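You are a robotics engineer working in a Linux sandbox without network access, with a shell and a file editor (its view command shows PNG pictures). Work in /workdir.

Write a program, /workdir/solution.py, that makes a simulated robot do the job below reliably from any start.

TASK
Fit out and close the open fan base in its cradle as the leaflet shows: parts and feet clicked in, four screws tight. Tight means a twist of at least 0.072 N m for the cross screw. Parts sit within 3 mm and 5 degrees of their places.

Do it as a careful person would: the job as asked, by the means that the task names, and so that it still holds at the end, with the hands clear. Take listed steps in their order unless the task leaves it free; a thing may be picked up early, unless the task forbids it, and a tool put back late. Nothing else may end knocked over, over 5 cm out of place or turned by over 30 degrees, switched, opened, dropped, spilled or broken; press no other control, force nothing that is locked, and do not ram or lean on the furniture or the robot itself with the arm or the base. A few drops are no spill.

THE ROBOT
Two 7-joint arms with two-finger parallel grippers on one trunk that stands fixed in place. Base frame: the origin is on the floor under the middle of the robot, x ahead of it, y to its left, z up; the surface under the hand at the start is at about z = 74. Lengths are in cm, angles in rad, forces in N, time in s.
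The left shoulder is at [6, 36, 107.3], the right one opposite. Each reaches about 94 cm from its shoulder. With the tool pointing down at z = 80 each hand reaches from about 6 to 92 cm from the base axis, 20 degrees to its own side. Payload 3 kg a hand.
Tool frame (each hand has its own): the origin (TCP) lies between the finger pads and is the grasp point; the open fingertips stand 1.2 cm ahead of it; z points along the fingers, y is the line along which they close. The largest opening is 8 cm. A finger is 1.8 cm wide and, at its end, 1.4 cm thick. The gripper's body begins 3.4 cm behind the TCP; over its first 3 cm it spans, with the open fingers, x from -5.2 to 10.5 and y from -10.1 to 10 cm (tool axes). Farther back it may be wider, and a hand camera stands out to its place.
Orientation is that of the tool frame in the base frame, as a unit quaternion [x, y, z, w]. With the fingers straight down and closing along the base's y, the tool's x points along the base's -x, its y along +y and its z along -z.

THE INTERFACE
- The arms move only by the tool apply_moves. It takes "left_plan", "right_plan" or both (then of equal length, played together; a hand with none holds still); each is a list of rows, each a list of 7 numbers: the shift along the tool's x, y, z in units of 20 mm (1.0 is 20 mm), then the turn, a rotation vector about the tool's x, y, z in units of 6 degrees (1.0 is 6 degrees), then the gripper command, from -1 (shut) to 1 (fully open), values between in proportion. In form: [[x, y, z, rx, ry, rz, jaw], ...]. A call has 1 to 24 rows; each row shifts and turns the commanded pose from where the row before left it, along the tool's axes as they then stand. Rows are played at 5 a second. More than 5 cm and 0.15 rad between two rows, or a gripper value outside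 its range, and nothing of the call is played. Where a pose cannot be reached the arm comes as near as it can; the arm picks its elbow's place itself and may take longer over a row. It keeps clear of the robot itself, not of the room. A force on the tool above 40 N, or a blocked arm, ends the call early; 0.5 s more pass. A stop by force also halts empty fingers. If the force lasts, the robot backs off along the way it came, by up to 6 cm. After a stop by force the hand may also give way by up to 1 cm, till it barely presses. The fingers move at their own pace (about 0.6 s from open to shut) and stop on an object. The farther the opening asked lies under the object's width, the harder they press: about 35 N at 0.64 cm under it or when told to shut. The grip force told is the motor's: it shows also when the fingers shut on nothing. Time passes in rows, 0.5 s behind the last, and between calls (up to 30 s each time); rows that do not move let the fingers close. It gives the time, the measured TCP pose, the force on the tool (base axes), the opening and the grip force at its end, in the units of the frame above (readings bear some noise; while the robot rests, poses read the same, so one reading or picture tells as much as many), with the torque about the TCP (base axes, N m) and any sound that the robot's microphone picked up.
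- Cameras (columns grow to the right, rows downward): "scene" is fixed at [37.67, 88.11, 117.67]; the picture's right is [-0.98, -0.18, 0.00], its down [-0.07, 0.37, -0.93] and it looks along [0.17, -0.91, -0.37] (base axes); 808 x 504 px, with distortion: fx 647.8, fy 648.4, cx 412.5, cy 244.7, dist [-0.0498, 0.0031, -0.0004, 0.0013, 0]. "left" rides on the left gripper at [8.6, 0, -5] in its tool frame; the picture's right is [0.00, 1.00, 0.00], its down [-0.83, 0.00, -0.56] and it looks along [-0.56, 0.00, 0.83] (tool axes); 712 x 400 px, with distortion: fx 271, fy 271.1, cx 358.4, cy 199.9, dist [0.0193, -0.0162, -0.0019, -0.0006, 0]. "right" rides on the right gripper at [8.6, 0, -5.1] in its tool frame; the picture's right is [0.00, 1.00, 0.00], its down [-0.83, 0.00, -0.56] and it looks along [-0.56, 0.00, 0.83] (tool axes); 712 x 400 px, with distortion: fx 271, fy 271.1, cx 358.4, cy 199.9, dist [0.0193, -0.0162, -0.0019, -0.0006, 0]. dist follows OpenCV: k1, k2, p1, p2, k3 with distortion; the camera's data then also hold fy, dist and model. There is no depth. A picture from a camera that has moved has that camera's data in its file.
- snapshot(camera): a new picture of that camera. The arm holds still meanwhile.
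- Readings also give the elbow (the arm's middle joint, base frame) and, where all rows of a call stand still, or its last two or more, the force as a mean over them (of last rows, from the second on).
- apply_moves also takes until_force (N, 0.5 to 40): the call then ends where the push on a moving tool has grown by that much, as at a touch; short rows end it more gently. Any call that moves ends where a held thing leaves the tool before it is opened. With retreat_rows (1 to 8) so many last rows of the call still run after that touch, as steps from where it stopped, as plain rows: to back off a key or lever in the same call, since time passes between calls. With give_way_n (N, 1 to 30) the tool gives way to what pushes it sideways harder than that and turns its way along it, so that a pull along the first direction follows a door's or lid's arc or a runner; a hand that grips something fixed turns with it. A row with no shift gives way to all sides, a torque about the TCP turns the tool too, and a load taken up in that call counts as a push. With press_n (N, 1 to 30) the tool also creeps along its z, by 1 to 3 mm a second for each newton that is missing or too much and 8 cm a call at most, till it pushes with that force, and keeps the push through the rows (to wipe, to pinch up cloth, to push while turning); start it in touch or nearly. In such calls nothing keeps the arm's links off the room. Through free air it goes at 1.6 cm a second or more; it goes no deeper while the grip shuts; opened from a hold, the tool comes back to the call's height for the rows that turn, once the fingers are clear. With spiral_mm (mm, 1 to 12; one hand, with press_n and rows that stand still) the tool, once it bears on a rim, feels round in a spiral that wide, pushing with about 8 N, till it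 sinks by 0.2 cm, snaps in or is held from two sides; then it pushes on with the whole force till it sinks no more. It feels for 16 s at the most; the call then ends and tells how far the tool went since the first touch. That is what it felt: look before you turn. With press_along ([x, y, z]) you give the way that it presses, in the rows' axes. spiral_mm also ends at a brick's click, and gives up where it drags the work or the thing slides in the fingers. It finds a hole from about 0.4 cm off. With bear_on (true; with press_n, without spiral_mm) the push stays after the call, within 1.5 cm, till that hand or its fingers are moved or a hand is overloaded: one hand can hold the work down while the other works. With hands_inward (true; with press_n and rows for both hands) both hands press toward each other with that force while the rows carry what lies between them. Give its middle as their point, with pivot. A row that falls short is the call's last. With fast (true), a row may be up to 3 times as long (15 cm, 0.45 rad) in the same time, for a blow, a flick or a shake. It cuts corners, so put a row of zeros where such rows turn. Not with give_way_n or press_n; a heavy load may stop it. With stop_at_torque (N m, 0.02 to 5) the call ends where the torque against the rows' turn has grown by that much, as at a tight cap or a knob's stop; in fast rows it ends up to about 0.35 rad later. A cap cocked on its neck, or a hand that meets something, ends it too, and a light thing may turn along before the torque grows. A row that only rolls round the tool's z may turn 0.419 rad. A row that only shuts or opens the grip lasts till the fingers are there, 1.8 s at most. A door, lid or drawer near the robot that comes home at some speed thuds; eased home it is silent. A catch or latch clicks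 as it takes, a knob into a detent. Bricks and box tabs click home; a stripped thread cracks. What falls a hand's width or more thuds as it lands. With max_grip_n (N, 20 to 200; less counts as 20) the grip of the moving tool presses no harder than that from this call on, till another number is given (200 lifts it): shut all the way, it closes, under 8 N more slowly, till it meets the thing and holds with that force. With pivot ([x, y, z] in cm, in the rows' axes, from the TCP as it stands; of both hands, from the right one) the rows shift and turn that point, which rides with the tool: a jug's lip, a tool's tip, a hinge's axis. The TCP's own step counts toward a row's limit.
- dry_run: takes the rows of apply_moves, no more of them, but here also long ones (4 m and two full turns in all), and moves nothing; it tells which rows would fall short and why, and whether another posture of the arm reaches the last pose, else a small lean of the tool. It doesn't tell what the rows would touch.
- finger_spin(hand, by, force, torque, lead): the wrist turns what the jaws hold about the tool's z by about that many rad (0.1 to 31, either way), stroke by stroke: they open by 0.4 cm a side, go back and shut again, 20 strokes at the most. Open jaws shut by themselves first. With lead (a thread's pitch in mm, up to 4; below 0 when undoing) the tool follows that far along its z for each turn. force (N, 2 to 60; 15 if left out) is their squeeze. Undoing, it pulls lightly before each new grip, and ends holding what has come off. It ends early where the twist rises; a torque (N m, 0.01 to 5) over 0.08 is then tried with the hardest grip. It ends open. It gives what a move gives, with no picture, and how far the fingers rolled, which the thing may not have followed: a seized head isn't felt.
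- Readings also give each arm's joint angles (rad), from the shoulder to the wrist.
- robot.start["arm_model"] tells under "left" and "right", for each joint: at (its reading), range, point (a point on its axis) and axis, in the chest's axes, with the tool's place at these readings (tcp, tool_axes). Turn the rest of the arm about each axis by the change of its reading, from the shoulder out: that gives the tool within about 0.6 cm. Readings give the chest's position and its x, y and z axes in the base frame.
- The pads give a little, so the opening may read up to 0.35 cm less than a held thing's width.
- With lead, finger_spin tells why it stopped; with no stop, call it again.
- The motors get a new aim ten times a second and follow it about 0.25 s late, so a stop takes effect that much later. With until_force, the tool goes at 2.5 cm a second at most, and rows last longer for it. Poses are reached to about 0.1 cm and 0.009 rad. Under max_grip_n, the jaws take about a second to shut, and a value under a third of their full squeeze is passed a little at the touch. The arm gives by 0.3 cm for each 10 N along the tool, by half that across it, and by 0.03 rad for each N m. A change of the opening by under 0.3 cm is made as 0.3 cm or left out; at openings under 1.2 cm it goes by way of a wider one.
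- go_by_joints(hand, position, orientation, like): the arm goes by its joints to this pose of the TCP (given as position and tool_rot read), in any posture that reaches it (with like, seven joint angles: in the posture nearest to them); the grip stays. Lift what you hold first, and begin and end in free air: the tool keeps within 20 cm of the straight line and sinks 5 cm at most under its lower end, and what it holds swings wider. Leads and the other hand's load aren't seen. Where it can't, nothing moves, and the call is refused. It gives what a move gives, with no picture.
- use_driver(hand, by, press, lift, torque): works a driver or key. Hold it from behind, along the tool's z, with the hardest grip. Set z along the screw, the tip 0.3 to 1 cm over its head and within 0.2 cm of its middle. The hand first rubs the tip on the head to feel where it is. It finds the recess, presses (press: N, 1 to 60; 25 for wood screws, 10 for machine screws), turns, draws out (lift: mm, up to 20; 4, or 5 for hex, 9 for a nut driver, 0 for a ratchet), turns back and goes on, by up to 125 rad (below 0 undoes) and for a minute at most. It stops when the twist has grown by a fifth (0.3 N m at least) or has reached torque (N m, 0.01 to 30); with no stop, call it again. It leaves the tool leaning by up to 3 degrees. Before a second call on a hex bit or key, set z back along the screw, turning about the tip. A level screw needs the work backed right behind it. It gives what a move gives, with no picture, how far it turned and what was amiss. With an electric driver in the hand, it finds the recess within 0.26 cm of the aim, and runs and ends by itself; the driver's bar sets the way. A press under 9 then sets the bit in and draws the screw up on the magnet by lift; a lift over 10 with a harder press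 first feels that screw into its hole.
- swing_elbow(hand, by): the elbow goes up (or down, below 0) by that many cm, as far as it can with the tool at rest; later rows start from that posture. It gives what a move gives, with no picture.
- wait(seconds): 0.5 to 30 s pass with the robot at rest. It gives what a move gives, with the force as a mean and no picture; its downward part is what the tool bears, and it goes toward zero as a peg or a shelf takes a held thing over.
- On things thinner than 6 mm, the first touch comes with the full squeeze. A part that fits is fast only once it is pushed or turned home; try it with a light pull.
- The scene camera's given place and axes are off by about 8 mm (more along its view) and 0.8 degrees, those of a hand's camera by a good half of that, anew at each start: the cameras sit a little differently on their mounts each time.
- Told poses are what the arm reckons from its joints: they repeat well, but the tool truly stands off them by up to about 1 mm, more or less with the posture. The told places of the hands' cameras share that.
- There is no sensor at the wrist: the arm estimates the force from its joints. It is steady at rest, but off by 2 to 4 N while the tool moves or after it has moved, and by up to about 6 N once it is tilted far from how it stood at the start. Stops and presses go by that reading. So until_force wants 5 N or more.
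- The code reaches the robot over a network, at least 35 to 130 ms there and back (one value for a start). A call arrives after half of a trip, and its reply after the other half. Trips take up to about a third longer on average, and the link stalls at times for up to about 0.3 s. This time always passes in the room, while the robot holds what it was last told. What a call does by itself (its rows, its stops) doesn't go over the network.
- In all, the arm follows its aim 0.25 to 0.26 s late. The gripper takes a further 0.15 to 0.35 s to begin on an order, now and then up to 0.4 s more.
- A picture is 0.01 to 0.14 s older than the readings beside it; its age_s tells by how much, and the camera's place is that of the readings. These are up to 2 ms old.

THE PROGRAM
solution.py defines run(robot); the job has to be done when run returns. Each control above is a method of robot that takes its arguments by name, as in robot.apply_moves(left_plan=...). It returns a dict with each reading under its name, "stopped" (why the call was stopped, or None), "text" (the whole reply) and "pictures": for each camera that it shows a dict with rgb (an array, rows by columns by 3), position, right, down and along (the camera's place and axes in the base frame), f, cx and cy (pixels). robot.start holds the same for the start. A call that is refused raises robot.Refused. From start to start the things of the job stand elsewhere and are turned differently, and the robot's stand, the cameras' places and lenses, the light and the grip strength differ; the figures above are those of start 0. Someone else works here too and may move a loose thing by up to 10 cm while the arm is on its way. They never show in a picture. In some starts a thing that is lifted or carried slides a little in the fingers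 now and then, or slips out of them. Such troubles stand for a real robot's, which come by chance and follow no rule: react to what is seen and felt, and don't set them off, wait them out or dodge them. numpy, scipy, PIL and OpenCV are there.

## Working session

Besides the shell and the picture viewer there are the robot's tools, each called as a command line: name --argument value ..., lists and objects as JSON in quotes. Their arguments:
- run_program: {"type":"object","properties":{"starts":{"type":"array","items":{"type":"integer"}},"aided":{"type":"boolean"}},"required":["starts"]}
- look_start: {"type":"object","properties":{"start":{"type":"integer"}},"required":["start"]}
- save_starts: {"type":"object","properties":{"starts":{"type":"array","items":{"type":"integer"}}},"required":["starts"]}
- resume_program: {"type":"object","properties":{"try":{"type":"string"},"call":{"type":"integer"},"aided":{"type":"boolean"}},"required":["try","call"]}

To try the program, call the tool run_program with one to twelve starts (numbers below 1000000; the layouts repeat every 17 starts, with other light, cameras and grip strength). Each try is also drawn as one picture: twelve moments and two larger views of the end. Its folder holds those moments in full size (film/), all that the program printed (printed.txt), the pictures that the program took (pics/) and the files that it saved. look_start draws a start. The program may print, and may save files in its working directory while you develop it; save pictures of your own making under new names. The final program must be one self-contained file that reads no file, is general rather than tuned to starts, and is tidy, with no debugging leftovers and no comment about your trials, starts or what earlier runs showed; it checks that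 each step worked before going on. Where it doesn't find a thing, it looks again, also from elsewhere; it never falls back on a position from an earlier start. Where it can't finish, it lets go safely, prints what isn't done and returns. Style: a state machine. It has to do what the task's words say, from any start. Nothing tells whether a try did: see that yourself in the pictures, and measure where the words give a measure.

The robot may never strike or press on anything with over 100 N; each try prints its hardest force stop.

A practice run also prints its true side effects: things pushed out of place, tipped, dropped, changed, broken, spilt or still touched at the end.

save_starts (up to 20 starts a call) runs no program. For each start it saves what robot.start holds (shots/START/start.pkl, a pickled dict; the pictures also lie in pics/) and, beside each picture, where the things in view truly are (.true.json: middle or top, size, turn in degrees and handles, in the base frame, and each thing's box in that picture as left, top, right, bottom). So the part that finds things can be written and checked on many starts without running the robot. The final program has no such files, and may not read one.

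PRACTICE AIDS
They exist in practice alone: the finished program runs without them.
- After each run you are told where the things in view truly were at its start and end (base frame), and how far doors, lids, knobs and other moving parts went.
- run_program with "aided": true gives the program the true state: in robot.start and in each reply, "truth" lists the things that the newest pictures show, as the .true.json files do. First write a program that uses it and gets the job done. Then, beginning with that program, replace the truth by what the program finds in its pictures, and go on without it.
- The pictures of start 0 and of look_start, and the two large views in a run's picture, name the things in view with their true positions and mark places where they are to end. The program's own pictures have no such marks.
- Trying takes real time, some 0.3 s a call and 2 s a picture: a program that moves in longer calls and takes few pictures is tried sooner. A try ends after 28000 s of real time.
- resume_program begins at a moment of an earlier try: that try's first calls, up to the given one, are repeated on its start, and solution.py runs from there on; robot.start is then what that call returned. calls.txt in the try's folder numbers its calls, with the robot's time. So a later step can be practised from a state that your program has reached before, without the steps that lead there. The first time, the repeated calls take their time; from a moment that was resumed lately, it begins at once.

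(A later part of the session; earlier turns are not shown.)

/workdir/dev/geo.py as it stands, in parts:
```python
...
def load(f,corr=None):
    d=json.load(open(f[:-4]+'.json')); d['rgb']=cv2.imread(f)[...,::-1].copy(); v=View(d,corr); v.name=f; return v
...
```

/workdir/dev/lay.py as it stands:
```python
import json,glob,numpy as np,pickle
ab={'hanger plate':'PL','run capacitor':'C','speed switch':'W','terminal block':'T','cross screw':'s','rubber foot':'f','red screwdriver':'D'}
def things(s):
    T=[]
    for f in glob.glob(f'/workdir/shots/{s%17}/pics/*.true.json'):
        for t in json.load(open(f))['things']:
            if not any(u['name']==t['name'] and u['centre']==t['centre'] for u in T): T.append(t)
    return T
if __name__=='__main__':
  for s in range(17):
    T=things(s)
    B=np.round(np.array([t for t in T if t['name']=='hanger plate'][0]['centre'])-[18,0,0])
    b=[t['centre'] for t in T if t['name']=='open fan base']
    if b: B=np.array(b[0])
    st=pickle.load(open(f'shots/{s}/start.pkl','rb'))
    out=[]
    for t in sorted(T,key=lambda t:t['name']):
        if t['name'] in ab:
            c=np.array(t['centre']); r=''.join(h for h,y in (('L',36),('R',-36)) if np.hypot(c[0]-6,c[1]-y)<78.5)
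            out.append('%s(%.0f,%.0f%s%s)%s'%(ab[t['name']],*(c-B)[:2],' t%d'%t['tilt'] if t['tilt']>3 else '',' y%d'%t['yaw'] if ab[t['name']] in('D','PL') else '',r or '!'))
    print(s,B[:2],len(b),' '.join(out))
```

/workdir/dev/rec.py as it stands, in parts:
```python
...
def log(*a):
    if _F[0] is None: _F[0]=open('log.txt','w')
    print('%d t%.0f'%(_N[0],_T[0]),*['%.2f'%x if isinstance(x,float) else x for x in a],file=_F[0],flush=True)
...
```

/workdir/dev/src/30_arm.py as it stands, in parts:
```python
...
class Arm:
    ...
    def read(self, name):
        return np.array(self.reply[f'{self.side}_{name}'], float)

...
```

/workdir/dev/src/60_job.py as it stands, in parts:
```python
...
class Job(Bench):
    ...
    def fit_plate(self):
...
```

```bash
cd /workdir; n=$(grep -n "DROP" runs/036_start2/log.txt | tail -1 | cut -d: -f1); tail -n +$n runs/036_start2/log.txt | grep -v "genexpr\|elbow\|locate" | cut -c1-190 | head -110
```

```text
322 t583  DROP at row 5 of 10
325 t588 TROUBLE dropped plate ['r tcp [66.12 -9.14 84.9 ] tip [66.19 -9.58 83.39] F[ 0.7  0.4 -0.2] M[ 0.05  0.07 -0.11] w0.00']
327 t590 STATE search cpu 102
340 t608  found plate 1 [(0.36, [76.4, -8.9, 74.2]), (0.33, [87.3, 3.4, 74.1])]
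346 t623  inspect plate True [ 77.24 -10.72  76.82] r[ 3.  25.6  1.2] tilt 26
346 t623 STATE restore_plate cpu 159
352 t661  inspect plate True [ 77.23 -10.73  76.8 ] r[ 2.9 25.5  1.2] tilt 25
352 t661  plan restore_plate r cost 5.4 lean -21 spin 180 pick [ 77.98 -10.27  78.26] [182.   4.  -1.] open 4.4 hold [-0.65  0.45  1.5 ] -> [ 81.4 -12.5  74.1] [178. -21.   0.] tilt 0
355 t701   recheck take [355] plate 0.87 d [ 0.04  0.   -0.02] [ 77.27 -10.72  76.78] r[ 3.  25.5  1.2]
359 t706   settle [ 78.03 -10.24  80.68] err [ 0.02  0.03 -0.06] [182.5   4.5  -1.1]
360 t710   touch False r tcp [ 78.01 -10.19  78.19] tip None F[-2.2  0.5  1.2] M[-0.04 -0.23  0.11] w4.40
362 t712  took plate 3.19 [-0.65  0.45  1.45] z[21.  0.]
364 t719   touch True r tcp [ 81.55 -12.02  75.83] tip [ 81.45 -12.46  74.14] F[-0.7 -1.5  0.8] M[-0.06 -0.07 -0.14] w3.19
366 t722 STATE fit_plate cpu 218
372 t729  inspect plate True [ 81.43 -12.53  74.22] r[-2.2  0.   0. ] tilt 0
372 t729  plan fit_plate r cost 2.7 lean -3 spin 180 pick [ 81.41 -12.08  75.67] [178.  -3.   0.] open 4.4 hold [-0.04  0.45  1.45] -> [64.2 -9.  79.7] [180.  -3.   0.] tilt 0
376 t735  base [374, 376] 4 [64.19 -8.96] -0.1
378 t738   recheck take [378] plate 0.86 d [ 0.01 -0.03 -0.01] [ 81.44 -12.55  74.21] r[-2.2  0.  -0. ]
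380 t740   settle [ 81.42 -12.12  78.16] err [-0.   -0.02 -0.  ] [177.8  -3.    0. ]
381 t744   touch False r tcp [ 81.41 -12.12  75.65] tip None F[-0.6  0.4  1.5] M[ 0.05 -0.03  0.06] w4.36
383 t747  took plate 3.18 [-0.03  0.45  1.44] z[ 3. -0.]
385 t750   load 0.84 [-0.03  0.45  1.44] z[ 3. -0.] -> [-0.    0.51  1.43] z[ 3.2 -0.1] 
389 t754   settle [64.1  -8.46 81.79] err [-0.01 -0.01  0.01] [180.1  -3.2  -0.1]
390 t756   touch True r tcp [64.18 -8.51 81.34] tip [64.24 -9.02 79.81] F[-0.4  0.4 -0.5] M[-0.02 -0.02 -0.09] w3.18
390 t756  offer [64.19 -8.96 79.9 ] sunk 0.09
393 t758   load 0.84 [-0.    0.51  1.43] z[ 3.2 -0.1] -> [-0.01  0.51  1.43] z[ 3.2 -0.1] 
397 t761   settle [64.11 -8.41 81.83] err [-0.01  0.04  0.05] [180.1  -3.2  -0.1]
398 t763   touch True r tcp [64.14 -8.45 81.35] tip [64.21 -8.96 79.82] F[-0.3  0.3 -1.8] M[ 0.02  0.07 -0.02] w3.18
398 t763  offer [64.19 -8.96 79.9 ] sunk 0.08
401 t765   load 0.85 [-0.01  0.51  1.43] z[ 3.2 -0.1] -> [-0.01  0.51  1.43] z[ 3.2 -0.1] 
405 t768   settle [64.05 -8.47 81.77] err [ 0.06 -0.02 -0.01] [180.1  -3.2  -0.1]
406 t770   touch True r tcp [64.09 -8.53 81.35] tip [64.16 -9.04 79.82] F[-0.5  0.4 -1.4] M[-0.12  0.    0.03] w3.18
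406 t770  offer [64.19 -8.96 79.9 ] sunk 0.08
409 t772   load 0.84 [-0.01  0.51  1.43] z[ 3.2 -0.1] -> [-0.01  0.52  1.43] z[ 3.3 -0.1] 
413 t776   settle [64.19 -8.43 81.82] err [-0.06  0.01  0.04] [180.1  -3.3  -0.1]
414 t778   touch True r tcp [64.22 -8.46 81.37] tip [64.29 -8.98 79.84] F[-1.3 -0.8 -0.3] M[ 0.35 -0.18 -0.04] w3.18
414 t778  offer [64.19 -8.96 79.9 ] sunk 0.06
417 t780   load 0.85 [-0.01  0.52  1.43] z[ 3.3 -0.1] -> [-0.01  0.51  1.43] z[ 3.4 -0. ] 
421 t784   settle [64.   -8.6  81.78] err [-0.05 -0.04 -0.  ] [180.1  -3.4  -0. ]
422 t785   touch True r tcp [63.99 -8.59 81.55] tip [64.06 -9.1  80.02] F[ 0.3  0.9 -0.9] M[-0.05  0.09 -0.13] w3.18
422 t785  offer [64.19 -8.96 79.9 ] sunk -0.12
425 t787   load 0.85 [-0.01  0.51  1.43] z[ 3.4 -0. ] -> [-0.01  0.5   1.43] z[ 3.4 -0.1] 
429 t791   settle [64.15 -8.39 81.78] err [-0.03 -0.04 -0.  ] [180.1  -3.4  -0.1]
430 t793   touch True r tcp [64.14 -8.39 81.33] tip [64.21 -8.89 79.8 ] F[-2.   0.3 -0.6] M[-0.17 -0.18 -0.06] w3.18
430 t793  offer [64.19 -8.96 79.9 ] sunk 0.10
433 t795   load 0.86 [-0.01  0.5   1.43] z[ 3.4 -0.1] -> [-0.    0.5   1.43] z[ 3.3 -0.1] 
437 t798   settle [64.18 -8.55 81.77] err [ 0.01  0.03 -0.01] [180.1  -3.3  -0.1]
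438 t800   touch True r tcp [64.17 -8.53 81.35] tip [64.26 -9.02 79.82] F[-1.   0.3 -0.9] M[ 0.06 -0.17 -0.15] w3.18
438 t800  offer [64.19 -8.96 79.9 ] sunk 0.08
441 t802   load 0.85 [-0.    0.5   1.43] z[ 3.3 -0.1] -> [-0.01  0.5   1.43] z[ 3.5 -0. ] 
445 t806   settle [64.03 -8.36 81.77] err [-0.02 -0.01 -0.01] [180.1  -3.5  -0. ]
446 t807   touch True r tcp [64.06 -8.3  81.44] tip [64.13 -8.8  79.91] F[-0.6  0.2  0. ] M[ 0.   -0.04 -0.05] w3.18
446 t807  offer [64.19 -8.96 79.9 ] sunk -0.01
449 t809   load 0.85 [-0.01  0.5   1.43] z[ 3.5 -0. ] -> [-0.02  0.5   1.43] z[4.3 0.1] 
453 t813   settle [63.78 -8.5  81.77] err [-0.07 -0.04 -0.01] [180.1  -4.3   0.1]
454 t814   touch True r tcp [63.74 -8.49 81.52] tip [63.82 -8.99 79.99] F[-0.6  0.5 -0.8] M[0.12 0.06 0.04] w3.18
454 t814  offer [64.19 -8.96 79.9 ] sunk -0.09
457 t817   load 0.85 [-0.02  0.5   1.43] z[4.3 0.1] -> [-0.02  0.5   1.43] z[4.3 0.1] 
461 t820   settle [64.43 -8.52 81.75] err [ 0.07 -0.06 -0.03] [180.   -4.3   0.1]
462 t822   touch True r tcp [64.47 -8.5  81.48] tip [64.57 -9.01 79.95] F[-0.8 -0.3 -1.9] M[ 0.05 -0.17  0.  ] w3.18
462 t822  offer [64.19 -8.96 79.9 ] sunk -0.05
469 t830   recheck fit_plate [467, 469] plate 0.51 d [ 0.2  -0.06 -0.23] [64.71 -9.08 80.82] r[-0.3 -0.1  0.4]
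469 t830 TROUBLE the plate did not sink into the rim ['r tcp [ 59.41 -15.91  86.93] tip None F[-1.6  1.2  0.3] M[-0.09 -0.16 -0.09] w8.00']
470 t831 STATE restore_plate cpu 222
476 t837  inspect plate True [64.57 -9.01 79.97] r[0.4 0.  0. ] tilt 0
476 t837  plan restore_plate r cost 2.7 lean -3 spin 180 pick [64.53 -8.56 81.42] [180.  -3.   0.] open 4.4 hold [-0.04  0.45  1.45] -> [ 81.4 -12.5  74.1] [178.  -3.   0.] tilt 0
478 t841   recheck take [478] plate 0.67 d [ 0.05 -0.04  0.01] [64.63 -9.05 79.99] r[-0.1  0.  -0. ]
482 t845   settle [64.61 -8.6  83.93] err [ 0.02 -0.   -0.01] [179.9  -3.    0. ]
483 t849   touch False r tcp [64.62 -8.69 81.41] tip None F[-0.9  0.5 -0.1] M[ 0.03 -0.12 -0.01] w4.40
485 t852  took plate 3.18 [-0.07  0.45  1.42] z[ 3. -0.]
487 t860   touch True r tcp [ 81.32 -12.15  75.64] tip [ 81.31 -12.6   74.12] F[-0.1  0.2  1.4] M[0.29 0.06 0.  ] w3.18
489 t862 STATE fit_plate cpu 224
495 t869  inspect plate True [ 81.11 -12.65  74.21] r[-2.2  0.   0. ] tilt 0
495 t869  plan fit_plate r cost 2.5 lean 0 spin 180 pick [ 81.13 -12.2   75.61] [178.  -0.   0.] open 4.4 hold [0.   0.45 1.4 ] -> [64.2 -9.  79.7] [180.   0.   0.] tilt 0
499 t876  base [497, 499] 4 [64.18 -9.05] -0.1
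501 t878   recheck take [501] plate 0.86 d [-0.02 -0.01  0.  ] [ 81.1  -12.66  74.21] r[-2.3  0.  -0. ]
505 t882   settle [ 81.08 -12.26  78.08] err [-0.04 -0.05 -0.03] [177.7   0.    0. ]
506 t886   touch False r tcp [ 81.07 -12.27  75.56] tip None F[ 0.   1.6 -0.2] M[-0.19 -0.02  0.09] w4.39
508 t890   ! [] stopped in row 3 (right hand): the held thing left the tool; the commanded pose is now the measured one
508 t890 TROUBLE the plate slipped from the fingers ['r tcp [ 81.07 -12.27  77.08] tip [ 81.09 -12.72  75.63] F[ 0.6  0.8 -1.6] M[-0.06  0.2  -0.22] w2.19']
510 t892 STATE search cpu 226
522 t905  found plate 1 [(0.9, [81.1, -12.7, 74.2])]
528 t916  inspect plate True [ 81.1  -12.71  74.22] r[-2.3  0.   0. ] tilt 0
528 t916 STATE fit_plate cpu 233
534 t924  inspect plate True [ 81.12 -12.72  74.21] r[-2.3  0.   0. ] tilt 0
534 t924  plan fit_plate r cost 2.5 lean 0 spin 180 pick [ 81.14 -12.27  75.61] [178.  -0.   0.] open 4.4 hold [0.   0.45 1.4 ] -> [64.2 -9.1 79.7] [180.   0.   0.] tilt 0
538 t930  base [536, 538] 4 [64.18 -9.07] -0.2
540 t933   recheck take [540] plate 0.86 d [-0.02 -0.02 -0.01] [ 81.1  -12.74  74.2 ] r[-2.3  0.  -0. ]
544 t937   settle [ 81.09 -12.32  78.1 ] err [-0.03 -0.03 -0.  ] [177.7   0.    0. ]
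545 t941   touch False r tcp [ 81.12 -12.35  75.48] tip None F[-0.8  0.3  0.8] M[ 0.07 -0.21  0.05] w4.39
547 t944  took plate 3.18 [-0.    0.45  1.28] z[0. 0.]
549 t946   load 0.84 [-0.    0.45  1.28] z[0. 0.] -> [0.04 0.49 1.52] z[ 0.1 -0.2] SLID
553 t950   settle [64.14 -8.52 81.91] err [0.01 0.06 0.04] [180.1  -0.1  -0.2]
554 t952   touch True r tcp [64.21 -8.51 81.42] tip [64.25 -9.   79.8 ] F[-0.7  1.4 -0.6] M[ 0.07 -0.01 -0.01] w3.18
554 t952  offer [64.18 -9.07 79.9 ] sunk 0.10
557 t954   load 0.81 [0.04 0.49 1.52] z[ 0.1 -0.2] -> [0.03 0.5  1.53] z[ 0.2 -0.2] 
561 t958   settle [64.14 -8.62 81.9 ] err [-0.   -0.04  0.02] [180.1  -0.2  -0.2]
562 t959   touch True r tcp [64.2  -8.62 81.44] tip [64.24 -9.11 79.81] F[-0.6  0.1  0.4] M[ 0.06 -0.12 -0.02] w3.18
562 t959  offer [64.18 -9.07 79.9 ] sunk 0.09
565 t961   load 0.84 [0.03 0.5  1.53] z[ 0.2 -0.2] -> [0.03 0.5  1.52] z[ 0.3 -0.1] 
569 t965   settle [64.04 -8.67 81.89] err [ 0.03 -0.09  0.01] [180.1  -0.3  -0.1]
570 t967   touch True r tcp [64.06 -8.64 81.54] tip [64.09 -9.14 79.91] F[-0.4  0.5 -3.5] M[-0.18  0.09 -0.06] w3.18
570 t967  offer [64.18 -9.07 79.9 ] sunk -0.01
573 t969   load 0.84 [0.03 0.5  1.52] z[ 0.3 -0.1] -> [0.01 0.5  1.52] z[ 1.5 -0.2] 
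576 t972   settle [64.26 -8.61 81.88] err [ 0.   -0.03  0.01] [180.1  -1.5  -0.2]
577 t973   touch True r tcp [64.29 -8.63 81.52] tip [64.35 -9.13 79.9 ] F[-0.4  0.6 -1.2] M[ 0.01 -0.05 -0.02] w3.18
577 t973  offer [64.18 -9.07 79.9 ] sunk 0.00
580 t976   load 0.85 [0.01 0.5  1.52] z[ 1.5 -0.2] -> [0.02 0.5  1.52] z[ 0.9 -0.1] 
584 t979   settle [64.07 -8.66 81.92] err [0.   0.03 0.05] [180.1  -0.9  -0.1]
585 t981   touch True r tcp [64.08 -8.7  81.63] tip [64.12 -9.2  80.01] F[-0.5 -0.7 -2.4] M[ 0.03 -0.08 -0.08] w3.18
```

```bash
cd /workdir; cat > dev/t60.py <<'E'
import glob,re,os,numpy as np
for f in sorted(glob.glob('/workdir/runs/03[1-9]_start*/log.txt')+glob.glob('/workdir/runs/04*_start*/log.txt')):
    L=open(f).read().split('STATE ')
    for b in L:
        if b.startswith('fit_plate') and 'offer' in b:
            z=re.findall(r'inspect plate True \[(.*?)\]',b)[0].split()[2]
            side=re.findall(r'plan fit_plate (\w)',b)[0]
            s=re.findall(r'sunk (\S+)',b); r=re.findall(r'recheck fit_plate.*?plate (\S+) d \[(.*?)\] \[(.*?)\] r\[(.*?)\]',b)
            h=re.findall(r'load \S+ \[(.*?)\] z.*?-> \[(.*?)\]',b)[0]
            print(f.split('/')[-2],side,z,'hold %s>%s'%(h[0].split()[2],h[1].split()[2]),'sunk',' '.join(s),'|',r and (r[0][0],r[0][2].split()[2],r[0][3]))
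E
python dev/t60.py; cat dev/src/22_spots.py
```

```text
031_start34 l 74.08 hold 1.42>1.4 sunk 0.24 | ('0.81', '79.72', ' 0.3  0.1 -0.2')
031_start38 l 74.07 hold 1.43>1.43 sunk 0.24 | ('0.87', '79.75', '-0.4 -0.1 -0. ')
031_start39 r 74.01 hold 1.56>1.56 sunk 0.16 0.26 | ('0.90', '79.74', ' 0.4 -0.  -0.4')
031_start43 r 74.12 hold 1.52>1.57 sunk 0.20 | ('0.88', '79.79', '-0.1  0.1 -0.1')
031_start45 l 74.08 hold 1.44>1.43 sunk 0.29 | ('0.86', '79.67', '-0.1 -0.2 -0.2')
031_start50 l 74.05 hold 1.5>1.49 sunk 0.24 | ('0.85', '79.75', '-0.6 -0.3 -0.1')
032_start52 r 74.07 hold 1.46>1.45 sunk 0.24 | ('0.89', '79.74', '-0.6 -0.2 -0.1')
032_start54 l 74.04 hold 1.4>1.36 sunk 0.23 | ('0.90', '79.76', '-0.5  0.1 -0.2')
032_start60 r 74.07 hold 1.57>1.57 sunk 0.23 | ('0.86', '79.75', ' 0.2 -0.1 -0.2')
032_start62 l 74.09 hold 1.41>1.41 sunk 0.20 | ('0.89', '79.76', '-0.1  0.1 -0.1')
032_start66 l 74.06 hold 1.47>1.45 sunk 0.06 0.22 | ('0.88', '79.73', ' 0.4 -0.3 -0.3')
032_start67 l 74.01 hold 1.44>1.41 sunk 0.25 | ('0.91', '79.75', ' 0.1 -0.3 -0.2')
033_start51 l 74.08 hold 1.42>1.45 sunk 0.23 | ('0.85', '79.74', '-0.2  0.3 -0.2')
033_start53 r 74.1 hold 1.41>1.39 sunk 0.20 | ('0.87', '79.76', '-0.  -0.  -0.2')
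033_start55 l 74.06 hold 1.38>1.36 sunk 0.27 | ('0.88', '79.74', ' 0.5 -0.1 -0.2')
033_start56 r 74.08 hold 1.47>1.5 sunk 0.23 | ('0.86', '79.79', ' 0.6  0.  -0.1')
033_start58 r 74.05 hold 1.44>1.45 sunk 0.25 | ('0.88', '79.73', ' 0. -0. -0.')
033_start71 l 74.06 hold 1.41>1.4 sunk 0.27 | ('0.89', '79.74', '-0.  -0.1 -0.1')
034_start57 r 74.09 hold 1.43>1.45 sunk 0.22 | ('0.84', '79.76', '-0.4 -0.  -0.2')
034_start59 r 74.1 hold 1.49>1.52 sunk 0.20 | ('0.88', '79.8', '-0.2 -0.8 -0. ')
034_start61 r 74.07 hold 1.44>1.43 sunk 0.20 | ('0.88', '79.73', ' 0.2 -0.4 -0.1')
034_start63 r 74.07 hold 1.33>1.35 sunk 0.25 | ('0.81', '79.71', ' 0.4 -0.  -0.2')
034_start65 r 73.83 hold 1.66>1.62 sunk 0.40 | ('0.89', '79.52', ' 0.2 -0.  -0. ')
034_start69 r 74.06 hold 1.35>1.36 sunk 0.25 | ('0.82', '79.76', ' 0.4 -0.1  0.3')
035_start14 r 74.08 hold 1.51>1.51 sunk 0.24 | ('0.89', '79.72', '-0.2  0.2 -0.2')
035_start6 r 74.07 hold 1.42>1.45 sunk 0.24 | ('0.90', '79.76', ' 0.7 -0.1 -0.2')
035_start8 r 74.1 hold 1.54>1.59 sunk 0.25 | ('0.90', '79.75', ' 0.6 -0.1 -0.4')
036_start13 l 74.09 hold 1.4>1.43 sunk 0.21 | ('0.85', '79.78', '-0.  -0.2  0. ')
036_start16 l 74.06 hold 1.36>1.4 sunk 0.24 | ('0.85', '79.73', ' 0.4  0.1 -0. ')
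036_start2 r 74.22 hold 1.44>1.43 sunk 0.09 0.08 0.08 0.06 -0.12 0.10 0.08 -0.01 -0.09 -0.05 | ('0.51', '80.82', '-0.3 -0.1  0.4')
036_start2 r 74.21 hold 1.28>1.52 sunk 0.10 0.09 -0.01 0.00 -0.11 0.12 0.07 0.11 -0.13 -0.08 | ('0.54', '80.78', ' 0.2 -0.9 -0. ')
036_start2 r 74.23 hold 1.41>1.41 sunk 0.12 0.12 0.03 -0.06 -0.08 0.09 0.11 -0.06 -0.09 -0.06 | ('0.54', '80.84', '-1.1 -2.1  0.8')
036_start2 r 74.2 hold 1.45>1.45 sunk 0.10 0.11 -0.07 0.10 0.02 0.08 0.12 -0.00 -0.05 -0.01 | ('0.53', '80.95', '-0.8 -0.1 -0.4')
036_start5 r 74.07 hold 1.51>1.53 sunk -0.05 -0.16 -0.29 -0.25 -0.39 -0.36 -0.38 -0.35 -0.34 -0.32 | ('0.38', '81.18', '-0.8 -1.7  1. ')
036_start5 r 74.07 hold 1.35>1.39 sunk 0.16 0.27 | ('0.86', '79.74', '-0.4 -0.  -0.1')
036_start9 r 74.07 hold 1.56>1.57 sunk 0.22 | ('0.89', '79.76', ' 0.1  0.1 -0.2')


# Round marks: the colour channel that shows them best, the patch's half size, whether their middle
# is light or dark, and the radius and depth of each of the circles that show one within the other.
SPOTS = {'boss': (0, 0.4, -1, [(0.22, 0)]), 'dot': (2, 0.6, 1, [(0.35, 0)]), 'hole': (0, 0.48, -1, [(0.22, 0.12)]),
         'eye': (1, 0.48, -1, [(0.29, 0), (0.29, 0.1), (0.23, 0.21)])}


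def find_spot(view, kind, frame, point, radius):
    """Where a round mark is that lies flat in a frame near a point, or None."""
    channel, half, light, circles = SPOTS[kind]
    cell, top = 0.04, circles[0][1]
    n, m = round(half / cell), round((half + radius) / cell)
    steps = np.arange(-m, m + 1) * cell
    patch = sample(view.image, view.project(frame(point + lattice(steps, steps, [-top]))))[:, channel]
    patch = patch.reshape(len(steps), -1)
    if kind == 'eye':
        patch = patch - cv2.medianBlur(np.uint8(np.clip(patch, 0, 255)), 27)      # the plate mirrors the room
    ray, blur = frame.inv()(view.camera.p) - point, max(0.1, 1.8 / view.scale(frame(point)))
    grid = lattice(*[steps[m - n:m + n + 1]] * 2, [0])
    zones = np.cumprod([ramp(apart(grid, (depth - top) * ray / ray[2]) - size, blur / 2, -blur / 2)
                        for size, depth in circles], axis=0)[::-1]
    templates = np.linalg.qr(np.c_[grid + UP, zones.T])[0].T[3:]
    matches = [cv2.matchTemplate(patch, np.float32(t).reshape(2 * n + 1, -1), cv2.TM_CCOEFF_NORMED) for t in templates]
    match = np.linalg.norm(matches, axis=0) * ramp(light * np.sign(templates[0] @ zones[0]) * matches[0], -0.3, 0)
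    i, j = np.unravel_index(match.argmax(), match.shape)
    if match[i, j] < (0.7 if kind == 'eye' else 0.75) or min(i, j) == 0 or max(i, j) == len(match) - 1:
        return None
    fine = [(a - c) / (2 * (a - 2 * b + c) - 1e-9) for a, b, c in (match[i - 1:i + 2, j], match[i, j - 1:j + 2])]
    found = point + np.r_[steps[[i + n, j + n]] + cell * np.array(fine), 0]
    return frame(found) if view.sees(frame(found + ring(half, 0, 6))).all() else None


def find_spots(views, kind, frame, points, radius):
    """(view, points, pixels) for each view that shows some of the marks."""
    sightings = []
    for view in views:
        pairs = [(p, find_spot(view, kind, frame, p, radius)) for p in points[view.sees(frame(points))]]
        pairs = [(p, view.project(found)) for p, found in pairs if found is not None]
        if pairs:
            sightings.append((view, *map(np.array, zip(*pairs))))
    return sightings


def misses(sightings, frame):
    return np.vstack([np.zeros((0, 2))] + [v.project(frame(points)) - pixels for v, points, pixels in sightings])


def solve(errors, doubts):
    """Robust least squares for corrections of about the size of the doubts. Also counts the good marks."""
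    fit = least_squares(lambda x: np.r_[errors(x * doubts).ravel(), 0.2 * x], np.zeros(len(doubts)),
                        loss='soft_l1', f_scale=0.4, xtol=1e-4, ftol=1e-5)
    return fit.x * doubts, np.sum(np.linalg.norm(errors(fit.x * doubts), axis=1) < 1.2)


def slid(frame, x, y, turn):
    return frame.moved((x, y, 0), (0, 0, turn))


def calibrate(arm, views, cradle):
    """Finds how the hand's camera sits on its mount, together with the cradle's and the base's place."""
    base = cradle
    for radius in (2.0, 0.7, 0.3):
        fixed = (find_spots(views, 'dot', cradle, DOTS, radius)
                 + find_spots(views, 'hole', cradle, np.vstack([SCREW_RACK, FOOT_RACK]), radius))
        bosses, mount = find_spots(views, 'boss', base, BOSSES, radius), arm.mount

        def errors(x):
            arm.mount = mount.moved(x[:3], x[3:6])
            return np.vstack([misses(fixed, slid(cradle, *x[6:9])), misses(bosses, slid(base, *x[9:]))])
        x, good = solve(errors, np.r_[[0.5] * 3, [0.01] * 3, [1, 1, 0.05] * 2])
        cradle, base = slid(cradle, *x[6:9]), slid(base, *x[9:])
    return cradle, base, good
```

```bash
cd /workdir; grep "inspect\|touch True" runs/036_start2/log.txt | cut -c1-130 | head -32; echo; n=$(grep -n "DROP" runs/036_start5/log.txt | tail -1 | cut -d: -f1); tail -n +$n runs/036_start5/log.txt | grep -v "genexpr\|elbow\|locate\|settle" | cut -c1-170 | head -64
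```

```text
40 t89  inspect screw True [ 50.47 -33.64  74.84] r[-1.7  0.   0. ] tilt 0
46 t99  inspect screw True [ 82.93 -17.56  74.73] r[-0.  0.  0.] tilt 0
54 t114  inspect capacitor True [64.57 16.86 74.86] r[-58.2   0.    0. ] tilt 0
91 t181  inspect capacitor True [53.86 12.73 74.84] r[-71.   0.   0.] tilt 0
97 t187  inspect capacitor True [53.84 12.74 74.87] r[-71.3   0.    0. ] tilt 0
117 t217   touch True l tcp [64.14 -3.31 79.29] tip [64.15 -3.43 77.06] F[-1.4 -0.6  0.5] M[ 0.11 -0.25  0.02] w1.93
127 t230  inspect switch True [73.85 12.85 75.01] r[139.2   0.    0. ] tilt 0
166 t293  inspect switch True [ 76.15 -12.76  75.88] r[ -1.3   0.7 -88.6] tilt 89
172 t313  inspect switch True [ 76.18 -12.78  75.87] r[ -2.   -1.3 -90.2] tilt 90
184 t351   touch True r tcp [41.83  8.81 77.55] tip [42.83  8.7  77.13] F[ 0.4 -0.3  1.9] M[ 0.21  0.1  -0.09] w2.02
192 t360  inspect switch True [41.92  8.69 75.73] r[ 90.2  -0.  -90.4] tilt 90
203 t410   touch True r tcp [42.84  2.93 76.09] tip [43.01  2.93 74.49] F[-0.5  0.6  1.6] M[-0.02 -0.08  0.17] w2.96
211 t419  inspect switch True [42.43  2.89 75.04] r[89.3  0.   0. ] tilt 0
231 t450   touch True r tcp [64.13 -9.47 79.96] tip [64.12 -9.48 77.66] F[0.  0.5 0.5] M[ 0.   -0.01  0.03] w2.92
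243 t464   touch True r tcp [64.23 -9.31 79.51] tip [64.2  -9.29 77.21] F[-0.6  0.   1.7] M[-0.07 -0.15  0.14] w2.92
253 t476  inspect terminal block True [60.62 10.4  75.03] r[81.6  0.   0. ] tilt 0
273 t510   touch True r tcp [ 64.3  -14.91  79.49] tip [ 64.21 -14.89  77.27] F[-0.2 -0.6  1. ] M[-0.01 -0.01  0.02] w1.93
283 t525  inspect screw True [ 82.99 -17.48  74.89] r[1.2 0.  0. ] tilt 0
294 t545   touch True r tcp [ 66.55 -31.03  78.  ] tip [ 66.34 -30.8   75.82] F[-0.9 -0.9  1. ] M[ 0.2  -0.03  0.1 ] w0.81
301 t552   touch True r tcp [ 66.67 -28.45  77.32] tip [ 66.48 -28.22  75.24] F[-0.1 -0.2  0.7] M[0.14 0.06 0.05] w0.81
309 t562  inspect plate True [ 81.37 -12.55  74.2 ] r[-2.  0.  0.] tilt 0
346 t623  inspect plate True [ 77.24 -10.72  76.82] r[ 3.  25.6  1.2] tilt 26
352 t661  inspect plate True [ 77.23 -10.73  76.8 ] r[ 2.9 25.5  1.2] tilt 25
364 t719   touch True r tcp [ 81.55 -12.02  75.83] tip [ 81.45 -12.46  74.14] F[-0.7 -1.5  0.8] M[-0.06 -0.07 -0.14] w3.19
372 t729  inspect plate True [ 81.43 -12.53  74.22] r[-2.2  0.   0. ] tilt 0
390 t756   touch True r tcp [64.18 -8.51 81.34] tip [64.24 -9.02 79.81] F[-0.4  0.4 -0.5] M[-0.02 -0.02 -0.09] w3.18
398 t763   touch True r tcp [64.14 -8.45 81.35] tip [64.21 -8.96 79.82] F[-0.3  0.3 -1.8] M[ 0.02  0.07 -0.02] w3.18
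406 t770   touch True r tcp [64.09 -8.53 81.35] tip [64.16 -9.04 79.82] F[-0.5  0.4 -1.4] M[-0.12  0.    0.03] w3.18
414 t778   touch True r tcp [64.22 -8.46 81.37] tip [64.29 -8.98 79.84] F[-1.3 -0.8 -0.3] M[ 0.35 -0.18 -0.04] w3.18
422 t785   touch True r tcp [63.99 -8.59 81.55] tip [64.06 -9.1  80.02] F[ 0.3  0.9 -0.9] M[-0.05  0.09 -0.13] w3.18
430 t793   touch True r tcp [64.14 -8.39 81.33] tip [64.21 -8.89 79.8 ] F[-2.   0.3 -0.6] M[-0.17 -0.18 -0.06] w3.18
438 t800   touch True r tcp [64.17 -8.53 81.35] tip [64.26 -9.02 79.82] F[-1.   0.3 -0.9] M[ 0.06 -0.17 -0.15] w3.18

339 t633  DROP at row 4 of 11
342 t637 TROUBLE dropped plate ['r tcp [65.54 -8.19 84.83] tip [65.59 -8.63 83.33] F[ 1.  -0.2  2.4] M[-0.06  0.18 -0.01] w0.00']
344 t640 STATE search cpu 118
357 t660  found plate 1 [(0.35, [70.7, -4.9, 74.1]), (0.39, [58.3, -43.5, 74.1])]
364 t678  inspect plate True [71.48 -8.68 76.82] r[ 4.1 27.5  2. ] tilt 28
364 t678 STATE restore_plate cpu 176
370 t714  inspect plate True [71.47 -8.67 76.81] r[ 4.1 27.5  2. ] tilt 28
370 t714  plan restore_plate r cost 3.9 lean -12 spin 180 pick [72.37 -8.21 78.11] [183.  15.  -2.] open 4.4 hold [-0.55  0.45  1.48] -> [76.9 -8.3 74. ] [177. -12.   0.]
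372 t746   recheck take [372] plate 0.89 d [ 0.   -0.03 -0.01] [71.47 -8.69 76.8 ] r[ 4.  27.5  1.9]
377 t754   touch False r tcp [72.31 -8.12 78.15] tip None F[3.  2.  1.8] M[-0.37  0.29  0.04] w4.41
379 t757  took plate 3.20 [-0.48  0.45  1.52] z[12. -0.]
381 t764   touch True r tcp [77.21 -7.83 75.64] tip [77.04 -8.27 73.96] F[1.9 0.6 2.5] M[ 0.18  0.23 -0.17] w3.20
383 t767 STATE fit_plate cpu 237
389 t774  inspect plate True [77.04 -8.34 74.07] r[-3.  0.  0.] tilt 0
389 t774  plan fit_plate r cost 2.7 lean -6 spin 180 pick [77.38 -7.9  75.56] [177.  -6.   0.] open 4.4 hold [-0.47  0.45  1.45] -> [59.  -8.9 79.8] [179.  -6.   0.] tilt
393 t780  base [391, 393] 4 [58.99 -8.93] -0.5
395 t783   recheck take [395] plate 0.87 d [-0.02  0.01  0.01] [77.02 -8.33 74.08] r[-2.9  0.  -0. ]
400 t790   touch False r tcp [77.33 -7.84 75.63] tip None F[2.4 0.4 1. ] M[-0.13  0.43 -0.04] w4.41
402 t794  took plate 3.20 [-0.44  0.45  1.51] z[6. 0.]
404 t796   load 0.84 [-0.44  0.45  1.51] z[6. 0.] -> [-0.45  0.52  1.53] z[ 6.6 -0.1] 
409 t802   touch True r tcp [59.22 -8.36 81.62] tip [58.94 -8.88 79.95] F[-0.5 -0.1  0.1] M[ 0.18  0.13 -0.08] w3.20
409 t802  offer [58.99 -8.93 79.9 ] sunk -0.05
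412 t804   load 0.61 [-0.45  0.52  1.53] z[ 6.6 -0.1] -> [-0.19  0.27  1.95] z[ 8.4 -0.7] SLID
417 t808   touch True r tcp [58.91 -8.59 82.12] tip [58.99 -8.84 80.06] F[ 0.  -0.9 -1. ] M[ 0.05 -0.11 -0.12] w3.20
417 t808  offer [58.99 -8.93 79.9 ] sunk -0.16
420 t810   load 0.47 [-0.19  0.27  1.95] z[ 8.4 -0.7] -> [-0.34  0.25  1.48] z[6.7 0.3] SLID
425 t815   touch True r tcp [59.06 -8.7  81.8 ] tip [58.91 -8.96 80.19] F[0.7 0.4 0.8] M[-0.26  0.08  0.04] w3.20
425 t815  offer [58.99 -8.93 79.9 ] sunk -0.29
428 t817   load 0.59 [-0.34  0.25  1.48] z[6.7 0.3] -> [-0.3   0.18  1.51] z[6.2 0.6] 
433 t822   touch True r tcp [59.23 -8.75 81.78] tip [59.09 -8.95 80.15] F[ 1.1 -0.2  0.5] M[-0.05  0.08  0.04] w3.20
433 t822  offer [58.99 -8.93 79.9 ] sunk -0.25
436 t824   load 0.58 [-0.3   0.18  1.51] z[6.2 0.6] -> [-0.3   0.17  1.52] z[6.  0.6] 
441 t829   touch True r tcp [59.07 -8.79 81.93] tip [58.92 -8.98 80.29] F[-0.4  0.3  0.3] M[-0.23 -0.09 -0.05] w3.20
441 t829  offer [58.99 -8.93 79.9 ] sunk -0.39
444 t831   load 0.53 [-0.3   0.17  1.52] z[6.  0.6] -> [-0.24  0.06  1.54] z[5.4 0.7] 
449 t835   touch True r tcp [59.15 -8.75 81.91] tip [59.06 -8.83 80.26] F[1.3 1.9 0.6] M[-0.27  0.14 -0.06] w3.20
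449 t835  offer [58.99 -8.93 79.9 ] sunk -0.36
452 t837   load 0.56 [-0.24  0.06  1.54] z[5.4 0.7] -> [-0.23  0.06  1.56] z[5.  0.8] 
457 t842   touch True r tcp [59.17 -8.99 81.95] tip [59.07 -9.07 80.28] F[ 1.1 -0.8 -0.6] M[ 0.06  0.28 -0.01] w3.20
457 t842  offer [58.99 -8.93 79.9 ] sunk -0.38
460 t844   load 0.56 [-0.23  0.06  1.56] z[5.  0.8] -> [-0.2  -0.02  1.57] z[4.2 0.5] 
465 t849   touch True r tcp [59.04 -8.83 81.93] tip [58.94 -8.82 80.25] F[1.5 2.7 0.1] M[-0.42  0.29 -0.09] w3.20
465 t849  offer [58.99 -8.93 79.9 ] sunk -0.35
468 t851   load 0.57 [-0.2  -0.02  1.57] z[4.2 0.5] -> [-0.18 -0.11  1.57] z[ 3.6 -0.1] 
471 t854   touch True r tcp [58.81 -9.04 81.91] tip [58.73 -8.92 80.24] F[0.  0.1 0.4] M[-0.01 -0.01 -0.02] w3.20
471 t854  offer [58.99 -8.93 79.9 ] sunk -0.34
474 t856   load 0.54 [-0.18 -0.11  1.57] z[ 3.6 -0.1] -> [-0.2  -0.06  1.58] z[ 3.1 -0.5] 
477 t859   touch True r tcp [59.39 -8.98 81.9 ] tip [59.29 -8.91 80.22] F[1.7 0.1 1.9] M[-0.28  0.12 -0.13] w3.20
477 t859  offer [58.99 -8.93 79.9 ] sunk -0.32
484 t867   recheck fit_plate [482, 484] plate 0.38 d [ 0.27 -0.49 -0.12] [59.55 -9.43 81.18] r[-0.8 -1.7  1. ]
484 t867 TROUBLE the plate did not sink into the rim ['r tcp [53.94 -1.9  86.64] tip None F[2.4 0.9 2.3] M[-0.13  0.36  0.1 ] w8.00']
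485 t868 STATE restore_plate cpu 241
491 t874  inspect plate True [59.24 -9.52 79.99] r[-2.3  0.   0. ] tilt 0
491 t874  plan restore_plate r cost 2.2 lean -3 spin 180 pick [59.22 -9.07 81.44] [178.  -3.   0.] open 4.4 hold [-0.04  0.45  1.45] -> [76.9 -8.3 74. ] [177.  -3.   0.] 
493 t878   recheck take [493] plate 0.70 d [-0.09 -0.02  0.02] [59.15 -9.54 80.  ] r[-2.   0.  -0.1]
498 t885   touch False r tcp [59.12 -9.05 81.44] tip None F[0.5 1.6 1.9] M[-0.15  0.09  0.09] w4.41
500 t889  took plate 3.20 [-0.03  0.45  1.44] z[ 3. -0.]
502 t896   touch True r tcp [76.85 -7.92 75.58] tip [76.88 -8.37 74.04] F[1.5 1.5 3. ] M[ 0.05  0.16 -0.06] w3.20
504 t899 STATE fit_plate cpu 243
510 t906  inspect plate True [76.73 -8.46 74.07] r[-2.7  0.   0. ] tilt 0
510 t906  plan fit_plate r cost 2.2 lean -3 spin 180 pick [76.71 -8.01 75.52] [177.  -3.  -0.] open 4.4 hold [-0.04  0.45  1.45] -> [59.  -8.9 79.8] [179.  -3.   0.] tilt
514 t912  base [512, 514] 4 [59.13 -9.06] -0.4
516 t915   recheck take [516] plate 0.88 d [-0.01  0.02 -0.01] [76.72 -8.45 74.06] r[-2.7  0.  -0. ]
521 t922   touch False r tcp [76.62 -8.04 75.41] tip None F[1.6 1.4 1.7] M[-0.2   0.1  -0.06] w4.41
```

```bash
cd /workdir/dev; cat > t61.py <<'E'
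from off import *
for run in ['036_start2','028_start2','034_start65','034_start63','034_start59','033_start51']:
    L=pickle.load(open(f'/workdir/runs/{run}/views.pkl','rb'))
    for side in ('left','right'):
        l=[x for x in L if x['side']==side][-1]; print(run,side,'mount',l['mount'][:3],np.degrees(l['mount'][3:]),'skew',l['skew'])
E
python t61.py; grep "inspect plate" ../runs/028_start2/log.txt | head -3; grep -A14 "STATE fit_plate" ../runs/028_start2/log.txt | grep "offer\|plan fit_plate" | cut -c1-120
```

```text
036_start2 left mount [ 0.   -0.01 -0.21] [-0.64 -0.51  0.04] skew [ 0.07 -0.02 -0.04]
036_start2 right mount [-0.24  0.01 -0.64] [-0.53 -0.23 -0.05] skew [-0.03  0.06  0.03]
028_start2 left mount [ 0.01 -0.02 -0.22] [-0.68 -0.5   0.1 ] skew [ 0.07 -0.02 -0.04]
028_start2 right mount [-0.24  0.03 -0.63] [-0.46 -0.21 -0.01] skew [-0.03  0.06  0.03]
034_start65 left mount [ 0.1   0.57 -0.35] [-0.32  0.04  0.21] skew [-0.04  0.05 -0.07]
034_start65 right mount [ 0.25  0.27 -0.29] [ 0.21  0.31 -0.29] skew [-0.02 -0.03  0.06]
034_start63 left mount [0.19 0.19 0.17] [ 0.3  -0.16  0.41] skew [-0.04 -0.02 -0.02]
034_start63 right mount [-0.09  0.08  0.28] [-0.7  -0.1   0.05] skew [0.05 0.   0.03]
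034_start59 left mount [ 0.28 -0.41  0.14] [-0.2  -0.25  0.25] skew [ 0.08  0.06 -0.02]
034_start59 right mount [-0.22  0.32 -0.44] [-0.06 -0.08 -0.53] skew [-0.08  0.02  0.03]
033_start51 left mount [ 0.22 -0.05 -0.49] [-0.09  0.14  0.05] skew [ 0.09  0.02 -0.02]
033_start51 right mount [ 0.52 -0.   -0.25] [-0.1  -0.29 -0.07] skew [-0.02  0.05  0.03]
199 t394  inspect plate True [ 81.31 -12.61  74.03] r[-2.1  0.   0. ] tilt 0
199 t394  plan fit_plate r cost 3.0 lean -3 spin 180 pick [ 81.28 -12.16  75.53] [178.  -3.   0.] open 4.4 hold [-0.04  
219 t428  offer [64.13 -9.11 79.9 ] sunk 0.27
```

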